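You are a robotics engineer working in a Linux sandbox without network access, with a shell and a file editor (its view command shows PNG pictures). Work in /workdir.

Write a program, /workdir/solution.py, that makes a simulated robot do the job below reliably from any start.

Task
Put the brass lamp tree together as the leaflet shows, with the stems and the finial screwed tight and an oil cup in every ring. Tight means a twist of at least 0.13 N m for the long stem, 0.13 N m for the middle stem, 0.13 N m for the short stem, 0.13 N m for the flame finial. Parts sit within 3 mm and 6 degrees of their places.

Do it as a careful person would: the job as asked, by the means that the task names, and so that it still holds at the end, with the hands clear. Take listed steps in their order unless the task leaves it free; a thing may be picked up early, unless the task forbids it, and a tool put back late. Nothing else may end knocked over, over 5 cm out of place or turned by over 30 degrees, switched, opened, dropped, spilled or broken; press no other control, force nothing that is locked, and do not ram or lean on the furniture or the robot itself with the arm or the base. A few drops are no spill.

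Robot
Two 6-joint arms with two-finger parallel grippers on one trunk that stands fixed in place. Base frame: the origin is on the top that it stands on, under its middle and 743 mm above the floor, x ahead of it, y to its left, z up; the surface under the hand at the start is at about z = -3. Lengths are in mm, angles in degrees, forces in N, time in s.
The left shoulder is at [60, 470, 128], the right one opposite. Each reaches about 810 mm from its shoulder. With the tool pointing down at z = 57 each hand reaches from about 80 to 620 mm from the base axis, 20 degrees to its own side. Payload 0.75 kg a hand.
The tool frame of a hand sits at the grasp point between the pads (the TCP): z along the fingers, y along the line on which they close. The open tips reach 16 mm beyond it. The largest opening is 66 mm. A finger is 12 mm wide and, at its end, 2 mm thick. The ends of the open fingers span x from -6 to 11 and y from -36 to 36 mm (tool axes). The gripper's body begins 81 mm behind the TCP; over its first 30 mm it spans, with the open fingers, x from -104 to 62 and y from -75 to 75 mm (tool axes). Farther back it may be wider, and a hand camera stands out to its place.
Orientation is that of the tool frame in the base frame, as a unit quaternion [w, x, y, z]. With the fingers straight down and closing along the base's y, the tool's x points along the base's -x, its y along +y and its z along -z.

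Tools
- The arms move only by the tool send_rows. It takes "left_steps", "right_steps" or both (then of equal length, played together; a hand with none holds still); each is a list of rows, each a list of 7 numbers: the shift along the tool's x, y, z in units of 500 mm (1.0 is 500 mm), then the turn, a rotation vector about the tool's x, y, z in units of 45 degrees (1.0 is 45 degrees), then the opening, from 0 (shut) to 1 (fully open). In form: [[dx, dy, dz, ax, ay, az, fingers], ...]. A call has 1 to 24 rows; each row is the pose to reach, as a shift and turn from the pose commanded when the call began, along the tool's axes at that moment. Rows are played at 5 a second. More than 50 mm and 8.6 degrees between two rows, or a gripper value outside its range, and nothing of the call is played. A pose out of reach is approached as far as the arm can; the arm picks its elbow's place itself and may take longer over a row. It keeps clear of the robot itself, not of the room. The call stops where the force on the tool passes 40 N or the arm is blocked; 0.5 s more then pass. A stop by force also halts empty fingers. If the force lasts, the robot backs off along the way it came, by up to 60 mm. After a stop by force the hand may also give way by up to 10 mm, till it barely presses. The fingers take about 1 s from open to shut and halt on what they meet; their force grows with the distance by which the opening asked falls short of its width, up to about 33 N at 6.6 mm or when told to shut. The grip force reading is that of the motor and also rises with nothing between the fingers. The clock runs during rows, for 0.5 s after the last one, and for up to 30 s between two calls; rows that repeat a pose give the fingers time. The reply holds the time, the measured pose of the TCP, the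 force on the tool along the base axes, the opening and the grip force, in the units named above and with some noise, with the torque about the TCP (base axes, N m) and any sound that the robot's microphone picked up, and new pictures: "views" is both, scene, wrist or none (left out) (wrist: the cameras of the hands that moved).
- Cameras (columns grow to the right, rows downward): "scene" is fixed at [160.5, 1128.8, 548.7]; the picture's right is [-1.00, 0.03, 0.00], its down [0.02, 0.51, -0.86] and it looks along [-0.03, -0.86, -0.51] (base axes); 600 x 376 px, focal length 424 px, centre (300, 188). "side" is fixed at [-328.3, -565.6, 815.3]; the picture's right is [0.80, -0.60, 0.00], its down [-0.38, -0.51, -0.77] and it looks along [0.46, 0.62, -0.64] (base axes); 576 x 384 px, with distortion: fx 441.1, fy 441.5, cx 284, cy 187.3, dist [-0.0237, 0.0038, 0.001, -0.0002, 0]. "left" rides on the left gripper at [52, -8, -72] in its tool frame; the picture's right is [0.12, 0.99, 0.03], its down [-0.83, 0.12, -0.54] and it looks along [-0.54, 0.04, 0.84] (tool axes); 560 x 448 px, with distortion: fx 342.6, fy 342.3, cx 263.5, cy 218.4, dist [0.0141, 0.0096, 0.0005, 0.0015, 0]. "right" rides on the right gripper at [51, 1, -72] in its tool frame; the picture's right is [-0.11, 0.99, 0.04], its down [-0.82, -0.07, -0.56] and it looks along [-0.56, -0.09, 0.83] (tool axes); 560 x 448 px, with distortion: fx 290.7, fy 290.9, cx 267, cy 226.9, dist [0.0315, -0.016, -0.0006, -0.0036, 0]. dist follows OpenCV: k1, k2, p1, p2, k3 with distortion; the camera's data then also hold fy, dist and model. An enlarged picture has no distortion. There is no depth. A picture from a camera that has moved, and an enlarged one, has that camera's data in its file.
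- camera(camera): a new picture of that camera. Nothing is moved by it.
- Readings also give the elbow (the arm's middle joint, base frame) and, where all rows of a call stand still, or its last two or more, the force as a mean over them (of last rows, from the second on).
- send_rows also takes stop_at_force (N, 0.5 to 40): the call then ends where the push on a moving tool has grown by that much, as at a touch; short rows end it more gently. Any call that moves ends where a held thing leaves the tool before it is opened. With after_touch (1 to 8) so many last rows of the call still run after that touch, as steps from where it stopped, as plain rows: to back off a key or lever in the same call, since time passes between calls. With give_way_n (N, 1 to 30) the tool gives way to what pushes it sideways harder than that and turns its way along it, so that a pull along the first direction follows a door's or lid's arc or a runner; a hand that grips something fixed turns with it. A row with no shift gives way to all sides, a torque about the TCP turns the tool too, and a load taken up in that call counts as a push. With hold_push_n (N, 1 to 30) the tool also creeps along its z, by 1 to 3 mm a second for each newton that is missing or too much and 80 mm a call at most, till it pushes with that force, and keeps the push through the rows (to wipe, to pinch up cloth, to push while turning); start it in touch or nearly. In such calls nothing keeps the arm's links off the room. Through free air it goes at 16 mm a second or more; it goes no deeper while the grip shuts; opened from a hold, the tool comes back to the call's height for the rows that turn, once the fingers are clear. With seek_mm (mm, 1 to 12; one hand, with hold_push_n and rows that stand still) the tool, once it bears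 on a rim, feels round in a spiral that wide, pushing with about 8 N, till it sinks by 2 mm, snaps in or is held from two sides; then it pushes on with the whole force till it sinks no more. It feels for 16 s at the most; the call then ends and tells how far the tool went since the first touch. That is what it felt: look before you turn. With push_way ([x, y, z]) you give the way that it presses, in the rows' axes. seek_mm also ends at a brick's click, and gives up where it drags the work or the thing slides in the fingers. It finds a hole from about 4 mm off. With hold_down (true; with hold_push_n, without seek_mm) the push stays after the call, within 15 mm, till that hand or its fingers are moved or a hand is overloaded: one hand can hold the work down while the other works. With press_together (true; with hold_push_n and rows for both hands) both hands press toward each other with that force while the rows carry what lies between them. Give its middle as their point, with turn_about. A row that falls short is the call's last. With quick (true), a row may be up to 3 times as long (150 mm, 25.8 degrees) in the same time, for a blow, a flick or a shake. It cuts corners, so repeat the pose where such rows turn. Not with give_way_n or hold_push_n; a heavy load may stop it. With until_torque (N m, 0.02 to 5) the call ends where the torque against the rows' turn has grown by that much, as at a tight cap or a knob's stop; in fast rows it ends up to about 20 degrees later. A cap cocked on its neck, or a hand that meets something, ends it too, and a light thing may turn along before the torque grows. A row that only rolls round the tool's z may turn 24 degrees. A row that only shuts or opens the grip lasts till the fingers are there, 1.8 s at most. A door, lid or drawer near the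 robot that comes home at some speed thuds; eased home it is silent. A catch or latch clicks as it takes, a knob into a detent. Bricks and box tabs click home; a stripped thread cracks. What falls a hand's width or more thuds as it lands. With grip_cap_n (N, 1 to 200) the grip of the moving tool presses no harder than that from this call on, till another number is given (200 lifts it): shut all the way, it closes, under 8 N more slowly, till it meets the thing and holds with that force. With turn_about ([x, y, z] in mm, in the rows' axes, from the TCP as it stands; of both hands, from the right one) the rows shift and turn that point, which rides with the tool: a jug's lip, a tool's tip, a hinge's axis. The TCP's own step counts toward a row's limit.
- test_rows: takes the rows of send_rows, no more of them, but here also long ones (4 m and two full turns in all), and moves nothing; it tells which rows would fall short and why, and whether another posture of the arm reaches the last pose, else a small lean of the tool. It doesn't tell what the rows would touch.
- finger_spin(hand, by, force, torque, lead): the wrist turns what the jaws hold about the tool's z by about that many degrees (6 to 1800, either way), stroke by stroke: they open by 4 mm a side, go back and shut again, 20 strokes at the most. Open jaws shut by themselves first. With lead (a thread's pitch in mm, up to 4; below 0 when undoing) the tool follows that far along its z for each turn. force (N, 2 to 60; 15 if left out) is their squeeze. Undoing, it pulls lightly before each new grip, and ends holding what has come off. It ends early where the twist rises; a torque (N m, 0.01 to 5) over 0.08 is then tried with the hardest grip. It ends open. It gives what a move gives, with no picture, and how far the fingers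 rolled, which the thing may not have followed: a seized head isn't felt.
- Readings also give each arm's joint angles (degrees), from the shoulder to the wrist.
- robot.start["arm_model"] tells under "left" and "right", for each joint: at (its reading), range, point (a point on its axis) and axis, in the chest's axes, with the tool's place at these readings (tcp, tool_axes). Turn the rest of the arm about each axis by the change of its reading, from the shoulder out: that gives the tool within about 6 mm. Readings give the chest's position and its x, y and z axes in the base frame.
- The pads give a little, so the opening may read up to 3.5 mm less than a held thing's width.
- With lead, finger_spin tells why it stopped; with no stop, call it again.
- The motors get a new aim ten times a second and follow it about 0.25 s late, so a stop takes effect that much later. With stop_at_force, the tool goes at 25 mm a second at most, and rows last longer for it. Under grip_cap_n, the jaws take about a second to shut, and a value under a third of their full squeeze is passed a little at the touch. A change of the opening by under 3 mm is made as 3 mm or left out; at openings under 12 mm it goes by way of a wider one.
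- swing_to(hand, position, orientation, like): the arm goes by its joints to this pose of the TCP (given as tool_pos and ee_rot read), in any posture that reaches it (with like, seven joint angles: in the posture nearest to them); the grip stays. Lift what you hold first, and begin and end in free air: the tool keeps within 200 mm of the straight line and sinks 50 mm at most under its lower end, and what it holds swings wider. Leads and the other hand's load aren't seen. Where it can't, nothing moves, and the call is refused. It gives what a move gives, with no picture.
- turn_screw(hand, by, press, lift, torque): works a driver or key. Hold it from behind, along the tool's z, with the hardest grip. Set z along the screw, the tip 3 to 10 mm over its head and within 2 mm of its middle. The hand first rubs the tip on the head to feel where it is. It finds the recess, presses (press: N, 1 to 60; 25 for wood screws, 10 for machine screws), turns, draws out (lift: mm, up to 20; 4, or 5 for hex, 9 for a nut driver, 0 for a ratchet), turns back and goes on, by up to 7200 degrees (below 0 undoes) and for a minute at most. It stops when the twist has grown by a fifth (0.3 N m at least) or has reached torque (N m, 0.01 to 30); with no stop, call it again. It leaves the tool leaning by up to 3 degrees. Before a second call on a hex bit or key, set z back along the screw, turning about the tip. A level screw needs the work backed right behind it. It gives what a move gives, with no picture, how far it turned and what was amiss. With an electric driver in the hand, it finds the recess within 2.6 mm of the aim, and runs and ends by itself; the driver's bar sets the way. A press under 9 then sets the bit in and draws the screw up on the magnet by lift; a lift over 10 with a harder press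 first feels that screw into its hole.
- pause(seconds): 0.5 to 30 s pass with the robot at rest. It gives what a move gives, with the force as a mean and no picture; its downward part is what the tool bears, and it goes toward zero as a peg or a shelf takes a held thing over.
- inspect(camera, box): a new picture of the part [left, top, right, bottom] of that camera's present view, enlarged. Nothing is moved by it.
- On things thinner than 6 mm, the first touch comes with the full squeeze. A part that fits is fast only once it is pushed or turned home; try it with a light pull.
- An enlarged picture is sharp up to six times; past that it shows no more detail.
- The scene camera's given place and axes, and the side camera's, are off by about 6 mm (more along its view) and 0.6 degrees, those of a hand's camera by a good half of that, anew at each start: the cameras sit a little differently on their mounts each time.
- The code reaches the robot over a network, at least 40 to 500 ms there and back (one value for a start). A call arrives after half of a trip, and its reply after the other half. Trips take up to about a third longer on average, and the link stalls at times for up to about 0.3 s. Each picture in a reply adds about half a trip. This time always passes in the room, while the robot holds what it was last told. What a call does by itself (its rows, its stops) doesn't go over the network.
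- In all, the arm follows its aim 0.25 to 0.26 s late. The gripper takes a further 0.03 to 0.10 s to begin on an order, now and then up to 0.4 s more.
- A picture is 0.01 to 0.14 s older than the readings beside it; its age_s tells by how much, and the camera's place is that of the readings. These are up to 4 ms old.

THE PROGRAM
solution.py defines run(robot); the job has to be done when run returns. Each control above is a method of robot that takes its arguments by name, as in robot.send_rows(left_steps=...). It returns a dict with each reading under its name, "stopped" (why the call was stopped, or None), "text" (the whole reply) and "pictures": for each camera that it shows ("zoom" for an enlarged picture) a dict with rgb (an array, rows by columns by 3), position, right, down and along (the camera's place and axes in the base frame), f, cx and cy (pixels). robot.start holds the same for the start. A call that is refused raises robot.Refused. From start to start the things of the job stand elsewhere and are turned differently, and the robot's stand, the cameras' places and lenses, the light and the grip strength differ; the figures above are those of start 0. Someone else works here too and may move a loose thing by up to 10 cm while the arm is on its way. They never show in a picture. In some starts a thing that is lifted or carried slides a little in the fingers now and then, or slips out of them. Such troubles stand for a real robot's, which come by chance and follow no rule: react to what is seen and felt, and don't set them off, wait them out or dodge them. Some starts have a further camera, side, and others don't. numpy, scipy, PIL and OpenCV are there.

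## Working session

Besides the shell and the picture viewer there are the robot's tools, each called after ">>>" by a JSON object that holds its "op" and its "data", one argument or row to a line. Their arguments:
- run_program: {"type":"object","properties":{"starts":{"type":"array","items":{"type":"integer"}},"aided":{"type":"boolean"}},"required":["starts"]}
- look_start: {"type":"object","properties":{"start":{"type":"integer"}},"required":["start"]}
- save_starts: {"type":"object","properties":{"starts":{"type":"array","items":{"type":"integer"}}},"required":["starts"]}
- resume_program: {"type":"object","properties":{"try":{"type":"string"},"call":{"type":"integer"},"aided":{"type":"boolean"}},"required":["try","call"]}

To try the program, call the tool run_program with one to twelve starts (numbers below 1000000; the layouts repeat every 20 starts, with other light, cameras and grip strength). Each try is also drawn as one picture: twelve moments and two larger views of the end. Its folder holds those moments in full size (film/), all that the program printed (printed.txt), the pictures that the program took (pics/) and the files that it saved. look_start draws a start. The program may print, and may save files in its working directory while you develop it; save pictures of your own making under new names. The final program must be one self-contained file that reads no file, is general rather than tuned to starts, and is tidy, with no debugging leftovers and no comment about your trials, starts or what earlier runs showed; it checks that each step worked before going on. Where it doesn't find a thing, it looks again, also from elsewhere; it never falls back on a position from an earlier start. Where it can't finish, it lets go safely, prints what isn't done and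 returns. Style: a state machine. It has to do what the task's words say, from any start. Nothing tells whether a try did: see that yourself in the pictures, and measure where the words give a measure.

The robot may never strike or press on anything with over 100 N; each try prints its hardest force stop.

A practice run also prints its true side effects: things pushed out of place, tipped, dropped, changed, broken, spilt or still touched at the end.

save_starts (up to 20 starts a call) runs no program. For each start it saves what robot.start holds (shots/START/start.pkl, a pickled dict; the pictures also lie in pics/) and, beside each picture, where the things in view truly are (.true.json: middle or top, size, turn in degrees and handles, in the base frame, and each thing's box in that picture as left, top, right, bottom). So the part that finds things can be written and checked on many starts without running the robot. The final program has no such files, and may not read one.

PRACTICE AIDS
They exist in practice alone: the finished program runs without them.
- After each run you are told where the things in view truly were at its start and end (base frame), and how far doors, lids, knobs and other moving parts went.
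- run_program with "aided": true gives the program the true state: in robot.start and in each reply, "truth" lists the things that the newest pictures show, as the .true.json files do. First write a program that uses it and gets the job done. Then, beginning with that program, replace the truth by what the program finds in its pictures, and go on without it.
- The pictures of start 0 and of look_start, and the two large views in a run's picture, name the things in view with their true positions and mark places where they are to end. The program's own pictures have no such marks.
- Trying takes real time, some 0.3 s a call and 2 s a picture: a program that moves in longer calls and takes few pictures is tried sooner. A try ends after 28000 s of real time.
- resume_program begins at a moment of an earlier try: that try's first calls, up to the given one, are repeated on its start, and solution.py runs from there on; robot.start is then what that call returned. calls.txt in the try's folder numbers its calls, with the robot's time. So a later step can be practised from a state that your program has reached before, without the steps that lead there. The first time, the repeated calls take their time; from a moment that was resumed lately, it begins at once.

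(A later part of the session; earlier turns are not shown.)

View /workdir/runs/028_start101/film.png

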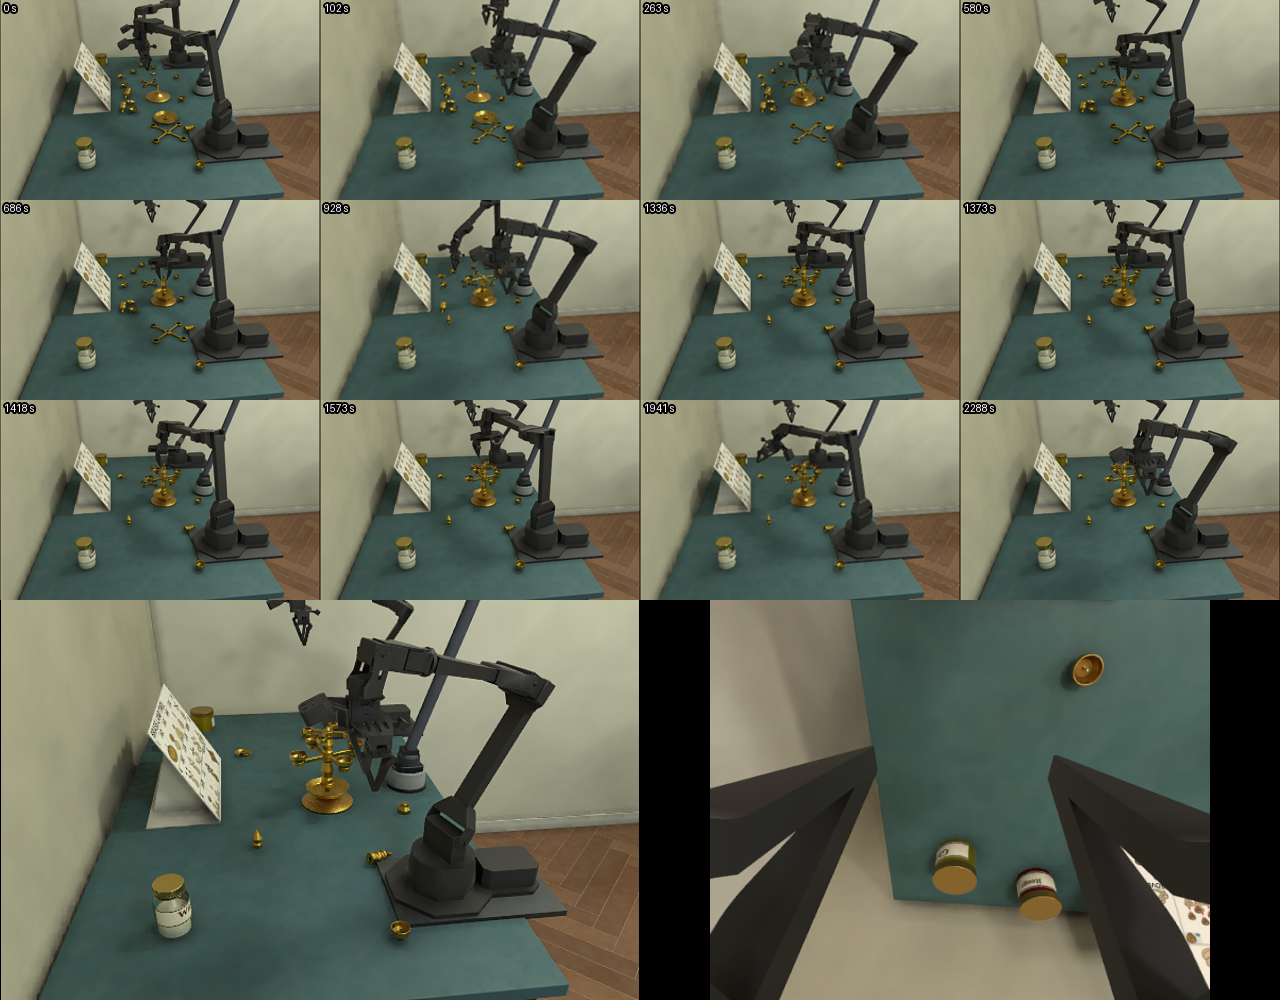

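```bash
cd /workdir && wc -l src/*.py && cat src/b_parts.py src/e_arm.py
```

```text
  103 src/a_geom.py
  107 src/b_parts.py
  171 src/c_vision.py
  200 src/d_model.py
  160 src/e_arm.py
  291 src/f_world.py
  255 src/g_plan.py
  292 src/h_hand.py
  220 src/i_job.py
 1799 total
# --------------------------------------------------------------------------------------
# The parts of the kit at their nominal size; each stands on z = 0 of its own frame
# --------------------------------------------------------------------------------------


def turned(profile, centre=(0.0, 0.0)):
    """Convex slices of the round body with this (radius, height) profile."""
    return [np.vstack([circle(*low, centre), circle(*high, centre)])
            for low, high in zip(profile, profile[1:]) if high[1] > low[1]]


class Part:
    """Convex pieces give the outline; rims are the sharp circles that show from above."""

    def __init__(self, name, pieces, rims, seat, count=1, tilts=(0,), rings=()):
        self.name, self.pieces, self.rims = name, pieces, rims
        self.seat = seat        # height of the face that carries the next part
        self.count = count
        self.tilts = tilts      # how it can rest on the table
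        self.rings = rings      # middles of the rings of a cross
        self.points = np.vstack(pieces)
        self.height = self.points[:, 2].max()
        self.radius = norm(self.points[:, :2], axis=1).max()


def round_part(name, profile, rims, seat, **more):
    return Part(name, turned(profile), [circle(*rim) for rim in rims], seat, **more)


def cross_part(name, reach, ring, bore, hub=14.42, height=10.5):
    rings = [direction(90 * k) * reach for k in range(4)]
    pieces = turned([(hub, 0), (hub, height)])
    rims = [circle(hub, height), circle(4.5, height)]
    bar = np.array([(x, side * y, z) for x in (hub - 2, reach - ring + 2) for side in (-1, 1)
                    for y, z in ((2.4, 0.2), (3.8, 1.6), (3.8, 9), (2.4, 10.4))])
    for k, middle in enumerate(rings):
        pieces += turned([(ring, 0), (ring, height)], middle) + [bar @ rz(90 * k).T]
        rims += [circle(ring, height, middle), circle(bore, height, middle)]
    return Part(name, pieces, rims, height, rings=rings)


def studded_part(name, profile, top, rims=(), **more):
    seat = profile[-1][1]
    stud = [(4.1, seat), (4.1, top - 1.3), (2.8, top)]
    return round_part(name, profile + stud, [profile[-1], *rims], seat, **more)


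FOOT = studded_part("foot", [(69.7, 0), (69.7, 6.8), (58, 9), (35, 20), (19.9, 32), (19.9, 35.3)], 75.6,
                    [(69.7, 6.8)])
DISH = round_part("drip dish", [(45.8, 0), (58.45, 14.6)],
                  [(58.45, 14.6), (57.05, 14.6), (11.45, 14.7), (4.55, 14.7)], 14.8)
COLLAR = round_part("collar", [(11.5, 0), (17.6, 3.4), (18.6, 7.6), (17.6, 11.4), (11.2, 14.8)],
                    [(4.55, 14.8)], 14.8)
CROWN = round_part("crown dish", [(16.2, 0), (28.85, 10.1)],
                   [(28.85, 10.1), (27.35, 10.1), (11.3, 10.2), (4.55, 10.2)], 10.4)
LARGE_CROSS = cross_part("large cross", 84.3, 14.45, 10.83)
SMALL_CROSS = cross_part("small cross", 52.9, 12.37, 8.73)
LARGE_CUP = round_part("large cup", [(10.45, 0), (10.45, 7.2), (14.6, 7.2), (22.23, 15.4), (22.23, 25)],
                       [(22.23, 25), (20.7, 25)], 7.2, count=4)
SMALL_CUP = round_part("small cup", [(8.4, 0), (8.4, 7.2), (12.5, 7.2), (17.93, 15.2), (17.93, 25.1)],
                       [(17.93, 25.1), (16.38, 25.1)], 7.2, count=4)
LONG_STEM = studded_part("long stem", [(15.8, 0), (15.8, 9.6), (11.7, 14.8), (16.7, 34.1), (10.65, 59),
                                       (14.65, 63.5), (14.65, 67.5)], 89, tilts=(93.7, 0))
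MIDDLE_STEM = studded_part("middle stem", [(14.7, 0), (14.7, 9.6), (10.6, 14.7), (15.4, 28.6), (9.55, 46.4),
                                           (13.6, 50.8), (13.6, 54.8)], 76.3, tilts=(94.7, 0))
SHORT_STEM = studded_part("short stem", [(13.75, 0), (13.75, 9.6), (10.3, 14), (13.5, 22.5), (8.8, 32.3),
                                         (12.55, 35.9), (12.55, 40)], 61.6, tilts=(96.8, 0))
FINIAL = round_part("finial", [(10.5, 0), (10.5, 9.5), (7.6, 14.7), (12.4, 23.7), (10.8, 28.7), (4.5, 40.5),
                               (1, 49.5)], [], 49.5, tilts=(83.7, 0))
KIT = [FOOT, DISH, COLLAR, LONG_STEM, LARGE_CROSS, LARGE_CUP, MIDDLE_STEM, SMALL_CROSS, SMALL_CUP,
       SHORT_STEM, CROWN, FINIAL]
LEAFLET = [part for part in KIT for _ in range(part.count)]     # the order in which they go together
CUPS = (LARGE_CUP, SMALL_CUP)
TIERS = {cross: slice(LEAFLET.index(cross), LEAFLET.index(cross) + 5) for cross in (LARGE_CROSS, SMALL_CROSS)}

PAD = np.array([3.5, 0.0, 11.0])     # the middle of the pads in the tool's frame
ON_AXIS = PAD * UP

# Where the pads take each part: the height on it, its width there, and how far the tool may lean.
Grip = collections.namedtuple("Grip", "height width lean pad", defaults=[PAD])
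GRIPS = {FOOT: Grip(44, 8, 10), DISH: Grip(9.5, 23, 40), COLLAR: Grip(7.6, 37, 50), CROWN: Grip(8.5, 22.6, 30),
         LARGE_CROSS: Grip(6.5, 29, 20), SMALL_CROSS: Grip(6.5, 29, 20),
         LARGE_CUP: Grip(20, 44.5, 50), SMALL_CUP: Grip(20, 36, 50),
         LONG_STEM: Grip(34, 33.4, 50), MIDDLE_STEM: Grip(28.6, 31, 50), SHORT_STEM: Grip(22.5, 27, 50),
         FINIAL: Grip(23.7, 25, 50)}
# The same for screwing, with the part on the axis of the wrist.
SCREWED = {LONG_STEM: Grip(61, 29.3, 0, ON_AXIS), MIDDLE_STEM: Grip(48, 27.2, 0, ON_AXIS),
           SHORT_STEM: Grip(34, 25, 0, ON_AXIS), FINIAL: Grip(19, 25, 0, ON_AXIS)}


def fingers(opening):
    """The two fingers as convex pieces in the tool's frame."""
    sections = ((15.8, (-1.4, 8.5), (-0.2, 1.5)), (-45, (-23, 21.2), (5.8, 27)))
    corners = np.array([(x, opening / 2 + y, z) for z, xs, ys in sections for x in xs for y in ys])
    return [corners * [1, side, 1] for side in (-1, 1)]


def hand_balls(opening, camera):
    """Balls (x, y, z, radius) that fill the hand, in the tool's frame."""
    finger = [(3.5, 1, 9, 4), (2, 3, 0, 7), (1, 6, -11, 9), (-7, 10, -25, 11), (8, 10, -25, 11),
              (-13, 15, -45, 14), (12, 15, -45, 14), (-16, 14, -68, 17), (18, 14, -68, 17)]
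    body = [(0, y, -90, 22) for y in (-60, -30, 0, 30, 60)] + [
        (*camera, 19), (30, 0, -92, 18), (0, 0, -125, 40), (0, 0, -160, 38), (0, 0, -200, 44),
        (-50, 0, -131, 22), (-80, 0, -123, 31), (-100, 0, -119, 31)]
    return np.array([(x, side * (y + opening / 2), z, r) for x, y, z, r in finger for side in (-1, 1)] + body)


# --------------------------------------------------------------------------------------
# Moving an arm whose joints sag and stick
# --------------------------------------------------------------------------------------

OPEN = 66.0
WRIST, SHOULDER_AND_WRIST = [3, 4], [1, 3, 4]
SAG = np.array([0, 0.6, 0.54, 5.7, 2.3, 0])             # degrees for each unit of load
FRICTION = np.array([0.27, 0.12, 0.1, 0.04, 0.04, 0.3])  # degrees that a moving joint trails
LOAD_FRICTION = np.array([0, 0.32, 0.28, 0, 0, 0])


class Trouble(Exception):
    """A step did not go as it should."""


Load = collections.namedtuple("Load", "part frame")


class Arm(Linkage):
    """q is where the joints are, aim is where the present command is meant to hold them."""

    def __init__(self, robot, side):
        super().__init__(side, robot.start)
        self.robot = robot
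        self.way = np.zeros(6)
        self.opening = OPEN
        self.load = None
        self.take(robot.start)

    def take(self, reply):
        self.q = self.aim = self.read_joints(reply)
        self.width = reply[self.side + "_grip_width"]
        self.twist = -self.read_tool(reply)[:3, 2] @ reply[self.side + "_wrist_torque"]

    def here(self):
        return self.tool(self.q)

    def solve(self, tool):
        """Joint angles that truly put the tool there, or None where it is out of easy reach."""
        for angles in self.postures(tool)[:1]:
            q = self.unbent(angles)
            if np.all(q > LIMITS[0] + [3, 3, 26, 3, 115, 6]) and np.all(q < LIMITS[1] - [3, 3, 6, 3, 3, 6]):
                return q
        return None

    def reach(self, tool):
        q = self.solve(tool)
        if q is None:
            raise Trouble(f"the {self.side} arm cannot reach that far")
        return q

    def command(self, q):
        """The pose to ask for so that the joints come to rest at q."""
        loads = self.loads(q)
        return self.links(q - SAG * loads + (FRICTION + LOAD_FRICTION * np.abs(loads)) * self.way)[6]

    def send(self, poses):
        """Play tool poses that are given relative to the present command."""
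        rows = [[*(p[:3, 3] / 500), *(rotvec(p) / 45), self.opening / OPEN] for p in poses]
        reply = self.robot.send_rows(**{self.side + "_steps": np.array(rows).tolist()})
        self.take(reply)
        if reply["stopped"]:
            raise Trouble(f"the {self.side} arm was stopped: {reply['stopped']}")

    def follow(self, path, pace=36.0, pressing=False):
        """Go through these joint angles at so many mm a row."""
        poses, last = [self.command(self.aim)], self.aim
        for q in path:
            self.way = np.sign(np.round(q - last, 2))
            poses += [self.command(p) for p in np.linspace(last, q, 2 + int(np.abs(q - last).max() / 2))]
            last = q
        steps = [inverse(a) @ b for a, b in zip(poses, poses[1:])]
        run = np.cumsum([0] + [max(norm(s[:3, 3]) / pace, norm(rotvec(s)) / 8, 1e-6) for s in steps])
        base, stages = poses[0], np.linspace(0, run[-1], 2 + int(run[-1] / 20))
        for begin, end in zip(stages, stages[1:]):
            rows = np.arange(int(end - begin) + 3)
            speeds = np.minimum(np.minimum(rows, rows[::-1]) + 1, 3)
            marks = np.interp(begin + (end - begin) * np.cumsum(speeds) / speeds.sum(), run, range(len(run)))
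            stops = [poses[k] @ pose(share * steps[k][:3, 3], rot(share * rotvec(steps[k])))
                     for k, share in ((int(m), m % 1) for m in marks * (1 - 1e-9))]
            self.send([inverse(base) @ stop for stop in stops + stops[-1:]])
            base = stops[-1]
        if pressing:
            self.aim = last
        elif norm((self.tool(last) - self.here())[:3, 3]) > 30:
            raise Trouble(f"the {self.side} arm did not get where it was sent")

    def line(self, goal, pace=20.0, pressing=False):
        """Take the tool straight to this pose."""
        start = self.tool(self.aim)
        change = np.concatenate([goal[:3, 3] - start[:3, 3], rotvec(goal[:3, :3] @ start[:3, :3].T)])
        count = 1 + int(norm(change) / 15)
        path = [self.solve(nudged(start, change * k / count)) for k in range(1, count)]
        self.follow([q for q in path if q is not None] + [self.reach(goal)], pace, pressing)

    def nudge(self, point, shift, joints):
        """The change of these joints alone that shifts a point of the tool; the others stay stuck."""
        frames = self.links(self.bent(self.aim))
        origins, axes = self.pivots(frames)
        slopes = np.radians(np.cross(axes, apply(frames[6], point) - origins))
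        change = np.zeros(6)
        change[joints] = np.linalg.lstsq(slopes[joints].T, shift, rcond=None)[0]
        change[5] = -change @ axes @ axes[5]
        return change

    def settle(self, goal, point, across=0.5, along=1.5):
        """Creep until this point of the tool is where the goal has it. The wrist does the fine part."""
        for _ in range(8):
            here = self.here()
            error = apply(goal, point) - apply(here, point)
            if abs(error @ here[:3, 2]) > along or norm(error) > 5:
                self.line(goal, 6)
            elif norm(error @ here[:3, :2]) > across:
                self.follow([self.q + self.nudge(point, error, WRIST)])
            else:
                break

    def press(self, point, *shifts):
        """Slow, short moves of a point of the tool that may meet resistance."""
        steps = [self.nudge(point, shift, SHOULDER_AND_WRIST) for shift in shifts]
        self.follow(self.aim + np.cumsum(steps, axis=0), 2, pressing=True)

    def roll(self, turn, step):
        """Roll the wrist by this angle, by at most the step in each row."""
        aim, calls = self.aim, 1 + int(abs(turn) / 170)
        angles = np.linspace(0, turn / calls, 2 + int(abs(turn) / calls / step))[1:]
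        for _ in range(calls):
            self.send([pose(rotation=rz(angle)) for angle in angles])
        self.aim = np.append(aim[:5], self.q[5])

    def grip(self, opening):
        aim, self.opening = self.aim, min(opening, OPEN)
        self.send([np.eye(4)] * 3)
        self.aim = aim

    def balls(self, q, opening, load_balls):
        """Balls that fill the arm from the elbow on, with what it carries."""
        frames = self.links(q + self.errors[:6])
        hand = np.vstack([hand_balls(opening, self.mount[:3, 3]), load_balls])
        hand[:, :3] = apply(frames[6], hand[:, :3])
        forearm = np.linspace(frames[2, :3, 3], frames[3, :3, 3], 7, endpoint=False)
        return np.vstack([hand, np.column_stack([forearm, np.full(7, 46)])])

    def picture(self, box=None):
        """A view from the hand's camera, enlarged to the box if one is given, the fingers masked."""
        if box is None:
            view = self.lens = View(self.robot.camera(camera=self.side)["pictures"][self.side], self.balance)
            if self.mount_quality < 0.9 and self.width > 60 and not self.load:
                self.check_mount(view)
        else:
            reply = self.robot.inspect(camera=self.side, box=[int(v) for v in box])
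            view = View(reply["pictures"]["zoom"], self.balance)
        view.q = self.nearest(view.given @ inverse(self.given_mount), self.q)
        view.hidden = view.paint(placed(inverse(self.eye()), fingers(self.width)), int(view.focal[0] / 150))
        return view

    def camera(self, view):
        return self.tool(view.q) @ self.eye()
```

```bash
cd /workdir && cat src/h_hand.py
```

```text
# --------------------------------------------------------------------------------------
# What a hand does with the parts; each skill raises Trouble where it does not work out
# --------------------------------------------------------------------------------------

SEEN, SURE = 0.5, 0.75  # least and sufficient quality of a match close to where the part is expected
HOVER = 42              # how high over its seat a part is brought
# Where to try a hole, in mm from where it was seen, along the tool's axes.
TRIES = [(0, 0), (0, 0), (2.5, 0), (-2.5, 0), (0, 2.5), (0, -2.5), (0, 0)]
TIGHTEN, PROVE = 0.24, 0.16     # N m beyond the wrist's friction: to screw home, and to try undoing


class Hand:
    def __init__(self, world, arm):
        self.world, self.arm = world, arm
        self.idle_twists = [0.14] * 3   # what the wrist reads while a part turns freely

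    # Getting about and looking

    def travel(self, tool):
        self.arm.follow(Planner(self.world, self.arm).route(self.arm.reach(tool)))

    def park(self):
        rest = pose([230, 1.1 * self.arm.shoulder[1], 290], DOWN)
        if norm((self.arm.here() - rest)[:3, 3]) > 30:
            self.travel(rest)

    def look_at(self, point, distance, side):
        """Bring the camera to bear on a point; tells whether the arm can."""
        tool = Planner(self.world, self.arm).viewpoint(np.asarray(point, float), distance, side).frame
        if tool is not None:
            self.travel(tool)
        return tool is not None

    def measure(self, thing):
        """The frame of a loose part, from a close look."""
        world, arm = self.world, self.arm
        view, match = world.match(arm, thing.part, world.frame_of(thing), 14)
        if match.quality < GOOD:
            world.things.remove(thing)
            raise Trouble(f"the {thing.part.name} is not where it was")
        if thing.perch is not None:
            return world.fused(arm, view, thing.part, thing.perch, match, [10] * 6)
        world.add(arm, view.q, thing, match)
        world.adjust()
        return world.fused(arm, view, thing.part, world.frame_of(thing), match, (10, 10, .7, .2, .2, 20))

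    def by_its_hole(self, part, frame, covers=()):
        """The frame of a wide part, made good by a close look at its middle."""
        if part.radius > 25 and part is not FOOT:
            view, match = self.world.match(self.arm, part, frame, 5, covers, circle(15, part.seat))
            if match.quality > SEEN:
                return self.world.fused(self.arm, view, part, frame, match, (3, 3, 3, .2, .2, .2))
        return frame

    def covers(self, index):
        """The pieces that may hide a part of the lamp."""
        held = [(arm.load.part, arm.here() @ arm.load.frame) for arm in self.world.arms if arm.load]
        return self.world.pieces_of(self.world.lamp[index + 1:] + held)

    def see_on_lamp(self, index, distance=7, spread=(15, 15, 1, .2, .2, 10)):
        """The frame of a part of the lamp as it shows now, or None."""
        part, frame = self.world.lamp[index]
        view, match = self.world.match(self.arm, part, frame, distance, self.covers(index))
        return self.world.fused(self.arm, view, part, frame, match, spread) if match.quality > SEEN else None

    def locate_top(self, distance=7):
        """Correct the lamp's place by the part that is to carry the next one."""
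        world, index = self.world, self.world.top()
        (part, before), frame = world.lamp[index], self.see_on_lamp(index, distance)
        if frame is None:
            raise Trouble("the lamp is not where it was")
        if self.arm.load and self.arm.load.part not in CUPS:
            frame = self.by_its_hole(part, frame, self.covers(index))
        world.shift_lamp(frame[:2, 3])
        if part.rings:
            world.turn_tier(part, heading(frame[:3, 0]) - heading(before[:3, 0]))

    def see_tier(self, view, cross):
        """Find how a cross with all its cups is turned; tells how many of the cups show in their rings."""
        world, places = self.world, []
        world.turn_tier(cross, world.rough_heading(view, self.arm.camera(view), cross))
        for index in range(len(world.lamp))[TIERS[cross]][1:]:
            frame = self.see_on_lamp(index, 8)
            if frame is not None:
                places.append([world.lamp[index].frame[:2, 3], frame[:2, 3]])
        if len(places) > 1:
            before, seen = ((places - np.mean(places, axis=0)) @ [1, 1j]).T
            world.turn_tier(cross, np.angle(seen @ before.conj(), deg=True))
        return len(places)

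    def check_load(self):
        """See how the part lies in the fingers; it may have swung round between the pads."""
        world, arm, part, looks = self.world, self.arm, self.arm.load.part, []
        for swing in (0, 12, -12, 25, -25):
            frame = arm.here() @ pose(PAD, ry(swing)) @ pose(-PAD) @ arm.load.frame
            looks.append((*world.match(arm, part, frame, 10 if swing else 6), frame))
            view, match, frame = max(looks, key=lambda look: look[1].quality)
            if match.quality > SURE:
                break
        if match.quality < SEEN:
            raise Trouble(f"the {part.name} has slipped")
        frame = self.by_its_hole(part, world.fused(arm, view, part, frame, match, [5] * 6))
        arm.load = Load(part, inverse(arm.tool(view.q)) @ frame)

    # Taking and putting down

    def holding(self, frame, rise=0.0):
        """The tool pose that holds the part so far above this frame."""
        return shifted(frame @ inverse(self.arm.load.frame), rise * UP)

    def height_over(self, frame):
        return (self.arm.here() @ self.arm.load.frame - frame)[2, 3]

    def clasp(self, move):
        """Shut the fingers on the thing; gives its frame."""
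        world, arm, part = self.world, self.arm, move.thing.part
        width, arm.opening = move.grip.width * world.scale, OPEN
        self.travel(world.frame_of(move.thing) @ move.grasp @ BACK_OFF)
        frame = self.measure(move.thing)
        tool = frame @ move.grasp
        near = tool @ pose([0, 0, -16])
        arm.opening = min(width + (8 if part is CROWN else 16), OPEN)
        arm.line(near, 8)
        arm.settle(near, PAD, 1.2, 3)
        arm.line(tool, 5)
        arm.settle(tool, PAD, 1.2 if move.grip.lean else 0.6)
        arm.grip(0)
        world.things.remove(move.thing)
        if abs(arm.width - width) > 3.5:
            raise Trouble(f"the fingers missed the {part.name}")
        return frame

    def pick(self, move):
        arm, frame = self.arm, self.clasp(move)
        arm.load = Load(move.thing.part, inverse(arm.here()) @ frame)
        arm.line(self.holding(frame, 45), 12)
        self.check_load()

    def withdraw(self):
        """Let go and back off."""
        arm, tool = self.arm, self.arm.here()
        arm.grip(arm.width + (8 if arm.load and arm.load.part is CROWN else 16))
        arm.load = None
        arm.line(tool @ BACK_OFF, 12)
        arm.grip(OPEN)

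    def set_down(self, frame):
        """Where the part cannot be made out in the fingers, it is put down as it was last seen."""
        arm = self.arm
        self.travel(self.holding(frame, 40))
        with contextlib.suppress(Trouble):
            self.check_load()
        arm.line(self.holding(frame, 7))
        arm.line(self.holding(frame, -2), 3, pressing=True)
        thing = thing_at(arm.load.part, arm.here() @ arm.load.frame)
        self.world.things.append(thing)
        self.withdraw()
        self.measure(thing)

    def drag(self, move):
        """The foot is too heavy to lift: slide it by its stud."""
        arm, frame = self.arm, self.clasp(move)
        in_hand = inverse(arm.here()) @ frame
        way = (move.target - frame)[:3, 3] * [1, 1, 0]
        arm.line(shifted(arm.here(), way + 10 * unit(way) + 5 * UP), 4, pressing=True)
        arm.line(arm.here(), 4)
        self.world.lamp.append(Load(FOOT, self.world.frame_of(thing_at(FOOT, arm.here() @ in_hand))))
        self.withdraw()

    def swing_tier(self, move):
        """Turn a loose cross by one of its cups."""
        arm, frame = self.arm, self.clasp(move)
        goal = move.target @ inverse(move.thing.perch) @ arm.here()
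        arm.line(goal, 3)
        arm.settle(goal, PAD, 0.6, 3)
        self.withdraw()

    # Putting parts on the lamp

    def line_up(self, target, rise, miss=(0, 0)):
        """Look at the part and at the lamp, and hold the one just over its seat on the other."""
        world, arm, part = self.world, self.arm, self.arm.load.part
        if part is DISH:
            self.travel(self.holding(target, rise + 18))
            self.check_load()
        else:
            self.travel(Planner(world, arm).past_load(self.holding(target, HOVER), apply(target, circle(18))))
            self.check_load()
            self.locate_top()
            target = min((seat.frame for seat in world.seats()), key=lambda seat: norm((seat - target) * [20, 20, 20, 1]))
            arm.line(self.holding(target, HOVER - 5))
        over = self.holding(target, rise) @ pose([*miss, 0])
        arm.line(over, 8)
        arm.settle(over, arm.load.frame[:3, 3])
        return target

    def put_in_ring(self, target):
        arm = self.arm
        target = self.line_up(target, 11)
        arm.press(arm.load.frame[:3, 3], (-3 - self.height_over(target)) * UP)
        self.world.lamp.append(Load(arm.load.part, target))

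    def put_on_stud(self, target):
        arm, part, stud = self.arm, self.arm.load.part, self.world.stud()
        for miss in TRIES:
            target = self.line_up(target, stud + 4, miss)
            if part in SCREWED and angle_between(arm.here()[:3, 2], -UP) > 5:
                raise Trouble(f"the {part.name} sits askew in the fingers")
            arm.press(arm.load.frame[:3, 3], (stud - 7 - self.height_over(target)) * UP)
            if self.height_over(target) < stud - 1.8:
                break
            arm.line(self.holding(target, stud + 18), 8)
        else:
            raise Trouble(f"the {part.name} does not go onto the stud")
        if part in SCREWED:
            self.catch_thread()
        else:
            arm.line(self.holding(target, -2), 5, pressing=True)
        self.world.lamp.append(Load(part, target))

    # Screwing

    def sweep(self):
        """How far the wrist may roll either way before the camera's bracket nears the forearm."""
        return 135 if self.arm.q[4] > 100 else 160

    def catch_thread(self):
        """Give the part its first turn; tells whether it then holds against a light pull."""
        arm = self.arm
        arm.roll(self.sweep() - arm.q[5], 14)
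        low = arm.here()
        arm.line(shifted(low, 9 * UP), 3, pressing=True)
        caught = (arm.here() - low)[2, 3] < 3.5
        arm.line(low, 3, pressing=True)
        return caught

    def regrip(self, angle):
        """Open, roll the wrist to this angle and take the top part anew; gives its height over its seat."""
        world, arm = self.world, self.arm
        part, seat = world.lamp[-1]
        arm.load = None
        arm.grip(SCREWED[part].width + 14)
        arm.roll(angle - arm.q[5], 22)
        frame = self.see_on_lamp(len(world.lamp) - 1, 9, (8, 8, 8, .2, .2, 10))
        if frame is None:
            raise Trouble(f"the {part.name} is not on its stud")
        turn = arm.here()[:3, :3]
        middle = apply(frame, SCREWED[part].height * world.scale * UP)
        tool = pose(middle, turn_onto(turn[:, 2], -UP) @ turn) @ pose(-ON_AXIS)
        arm.aim = arm.q
        arm.line(tool, 4)
        arm.settle(tool, ON_AXIS, 0.8, 2)
        arm.grip(0)
        return frame[2, 3] - seat[2, 3]

    def twist(self, angle, torque):
        """Turn the part step by step until it resists with this torque; gives the turn, or None."""
        arm, turned, felt = self.arm, 0, torque
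        while turned < abs(angle):
            step = 4 if felt > 0.05 else 8
            arm.roll(np.sign(angle) * step, 24)
            turned, reading = turned + step, np.sign(angle) * arm.twist
            felt = reading - np.median(self.idle_twists)
            if felt > torque:
                return turned
            if felt < 0.07:
                self.idle_twists.append(reading)
            if arm.width < 12:
                raise Trouble(f"the fingers slipped off the {self.world.lamp[-1].part.name}")
        return None

    def run_down(self, quick_strokes):
        """Turn the top part down its thread until it bears on its seat."""
        for stroke in range(12):
            if self.regrip(-self.sweep()) > 3.5 and stroke < quick_strokes:
                self.arm.roll(2 * self.sweep(), 14)
            elif self.twist(2 * self.sweep() - 8, TIGHTEN):
                return
        raise Trouble(f"the {self.world.lamp[-1].part.name} does not run down")

    def tighten(self):
        """The parts below settle under the first twists, so repeat them until the top part stays put."""
        firm = 0
        for _ in range(12):
            self.regrip(-self.sweep())
            turned = self.twist(2 * self.sweep() - 8, TIGHTEN)
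            firm = firm + 1 if turned and turned <= 12 else 0
            if firm == 2:
                return
        raise Trouble(f"the {self.world.lamp[-1].part.name} does not get tight")
```

```bash
cd /workdir && cat src/i_job.py
```

```text
# --------------------------------------------------------------------------------------
# The job: each state does its work and returns the next state
# --------------------------------------------------------------------------------------

# Points on the left half of the table whose views cover it; the right half mirrors them.
SURVEY = [(280, 110), (480, 110), (80, 130), (120, 290), (300, 370), (500, 370), (470, 630), (270, 620), (90, 670)]
PATIENCE = 8    # troubles with one part before the job is given up


class Job:
    def __init__(self, robot):
        self.robot, self.world = robot, World(robot)
        self.hands = [Hand(self.world, arm) for arm in self.world.arms]
        self.hand = self.hands[0]
        self.move = None
        self.tight = set()
        self.clue = np.array([250.0, 0.0])      # where a missing part is most likely to be
        self.sides = itertools.count(0, 100)    # every new look is from another side
        self.troubles = collections.Counter()

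    def run(self):
        state = self.survey
        while state:
            try:
                state = state()
            except (Trouble, self.robot.Refused) as trouble:
                print("Trouble:", trouble)
                self.troubles[len(self.world.lamp)] += 1
                count = self.troubles[len(self.world.lamp)]
                state = self.recover if count < PATIENCE else self.finish if count < PATIENCE + 2 else None

    def use(self, arm):
        """Work with this arm, the other one out of its way."""
        for hand in self.hands:
            if hand.arm is not arm:
                self.hand = hand
                hand.park()
        self.hand = self.hands[self.world.arms.index(arm)]
        return self.hand

    def survey(self):
        for arm in self.world.arms:
            arm.line(pose([*arm.here()[:2, 3] * [0.9, 1] + [0, arm.shoulder[1] / 12], 290], DOWN), 30)
        for arm in self.world.arms:
            for k, (x, y) in enumerate(SURVEY):
                if self.use(arm).look_at([x, y * np.sign(arm.shoulder[1]), 0], 400, 130 * k):
                    self.world.scan(arm, repeats=2)
        return self.search

    def search(self):
        """Look for the parts that are not accounted for: where there was doubt, then everywhere."""
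        world, seen = self.world, []
        grid = [np.array([x, side * y, 0]) for side in (1, -1) for x, y in SURVEY]
        while world.missing():
            known = np.array([thing.place[:2] for thing in world.things] + seen + [(0, 0)])
            world.doubts = [spot for spot in world.doubts if norm(known - spot[:2], axis=1).min() > 45]
            places = world.doubts if world.doubts and len(seen) < 30 else grid
            if not places:
                raise Trouble("not found: " + ", ".join(part.name for part in world.missing()))
            places.sort(key=lambda spot: -norm(spot[:2] - self.clue))
            point = places.pop()
            seen.append(point[:2])
            if self.use(world.nearest_arm(point)).look_at(point, 330, next(self.sides)):
                world.scan(self.hand.arm, repeats=0 if world.lamp else 1)
        world.doubts = []
        return self.choose if world.lamp else self.choose_site

    def choose_site(self):
        """The lamp stays where its foot is, unless no arm would reach its top there."""
        world = self.world
        world.map_ground()
        foot = next(thing for thing in world.things if thing.part is FOOT)
        for side in (0, 120, 240):
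            if self.use(world.nearest_arm(foot.place)).look_at([*foot.place[:2], 30], 220, side):
                self.hand.measure(foot)
        world.site = best_site(world, foot)
        return self.clear_way

    def clear_way(self):
        world = self.world
        foot = next(thing for thing in world.things if thing.part is FOOT)
        frame = world.frame_of(foot)
        if norm(world.site - foot.place[:2]) < 8:
            world.things.remove(foot)
            world.lamp.append(Load(FOOT, frame))
            return self.choose
        for thing in in_the_way(world, foot, world.site):
            self.move = Errand(world, thing).aside()
            return self.pick
        move = Errand(world, foot).move(foot, [Choice(0, shifted(frame, [*(world.site - foot.place[:2]), 0]))])
        self.use(move.arm).drag(move)
        return self.check

    def choose(self):
        """Find the next move towards the leaflet's next step."""
        world = self.world
        if not world.lamp:
            return self.clear_way
        if world.lamp[-1].part in SCREWED.keys() - self.tight:
            return self.resume_screwing
        if len(world.lamp) == len(LEAFLET):
            return self.finish
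        part = LEAFLET[len(world.lamp)]
        for thing in world.things if part is LARGE_CROSS else ():
            if thing.part is not part and norm(thing.place[:2] - world.site) < 240:
                errand = Errand(world, thing)
                if errand.will_be_shut_in():
                    self.move = errand.aside()
                    return self.pick
        self.move = cheapest(Errand(world, thing).towards(world.seats()) for thing in world.things if thing.part is part)
        return self.pick

    def pick(self):
        move = self.move
        if move.arm is None:
            raise Trouble("no arm can take the next part")
        hand = self.use(move.arm)
        if move.final and move.thing.part is DISH:      # the dish will hide the foot from this hand
            hand.travel(move.target @ move.grasp @ BACK_OFF @ BACK_OFF)
            hand.locate_top()
        hand.pick(move)
        return self.put_on if move.final else self.put_down

    def put_down(self):
        self.hand.set_down(self.move.target)
        return self.choose

    def put_on(self):
        hand, part, target = self.hand, self.move.thing.part, self.move.target
        if part in SCREWED:     # begin with the wrist rolled far back
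            q = hand.arm.reach(hand.holding(target, HOVER))
            hand.put_on_stud(target @ pose(rotation=rz(q[5] + (120 if q[4] > 100 else 145))))
            hand.run_down(quick_strokes=2)
            return self.tighten
        if part in CUPS:
            hand.put_in_ring(target)
        else:
            hand.put_on_stud(target)
        hand.withdraw()
        return self.check

    def resume_screwing(self):
        world = self.world
        part, frame = world.lamp[-1]
        hand = self.use(world.nearest_arm(world.site))
        turn = rz(heading(world.site - hand.arm.shoulder[:2])) @ DOWN
        hand.travel(pose(apply(frame, (part.height * world.scale + 30) * UP), turn))
        hand.run_down(quick_strokes=0)
        return self.tighten

    def tighten(self):
        self.hand.tighten()
        self.tight.add(self.world.lamp[-1].part)
        self.hand.withdraw()
        return self.check

    def check(self):
        """See that the last part sits where it should."""
        world, index = self.world, len(self.world.lamp) - 1
        part, seat = world.lamp[index]
        frame = self.hand.see_on_lamp(index, 12, [10] * 6)
        if frame is None:
            world.lamp.pop()
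            raise Trouble(f"the {part.name} did not stay on the lamp")
        if frame[2, 3] - seat[2, 3] > 3.5 or angle_between(frame[:3, 2], UP) > 5.5:
            world.lamp.pop()
            world.things.append(thing_at(part, frame, perched=True))
            raise Trouble(f"the {part.name} is not seated")
        crosses_may_have_turned = part in (MIDDLE_STEM, SHORT_STEM, FINIAL) or index + 1 == TIERS[SMALL_CROSS].stop
        return self.inspect if crosses_may_have_turned else self.choose

    def inspect(self):
        """Look at the lamp from above: how its crosses are turned, and whether the cups are in."""
        world = self.world
        hand = self.use(world.nearest_arm(world.site))
        crosses = [cross for cross, tier in TIERS.items() if len(world.lamp) >= tier.stop]
        for distance in (300, 260, 220):
            if hand.look_at(world.lamp[TIERS[crosses[-1]].start].frame[:3, 3], distance, next(self.sides)):
                view = hand.arm.picture()
                if min(hand.see_tier(view, cross) for cross in crosses) > 2:
                    break
        if len(world.lamp) == TIERS[SMALL_CROSS].stop and abs(world.stagger_error()) > 2:
            return self.stagger
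        return self.choose

    def stagger(self):
        """Bring the arms of the small cross midway between those of the large one."""
        world, moves = self.world, []
        angle = np.clip(world.stagger_error(), -20, 20)
        for (part, frame), goal in zip(world.tier(SMALL_CROSS)[1:], world.tier(SMALL_CROSS, angle)[1:]):
            cup = thing_at(part, frame, perched=True)
            moves.append(Errand(world, cup).move(cup, [Choice(0, goal.frame)]))
        move = cheapest(moves)
        world.things.append(move.thing)
        self.use(move.arm).swing_tier(move)
        world.turn_tier(SMALL_CROSS, angle)
        return self.inspect

    def recover(self):
        hand, arm, world = self.hand, self.hand.arm, self.world
        self.clue = arm.here()[:2, 3]
        world.doubts.append(np.append(self.clue, 0))
        if arm.load:
            arm.grip(0)
        if arm.load and arm.width > 4:
            if norm(self.clue - world.site) < 120 or arm.here()[2, 3] < 60:
                arm.line(shifted(arm.here(), 30 * UP), 8)
            hand.set_down(Errand(world, thing_at(arm.load.part, arm.here() @ arm.load.frame)).resting_place(arm))
        elif arm.opening < OPEN:
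            hand.withdraw()
        return self.search

    def finish(self):
        for hand in self.hands:
            hand.park()
        print("Not done:" if len(self.world.lamp) < len(LEAFLET) else "Done.", *(p.name for p in LEAFLET[len(self.world.lamp):]))


def run(robot):
    Job(robot).run()
```

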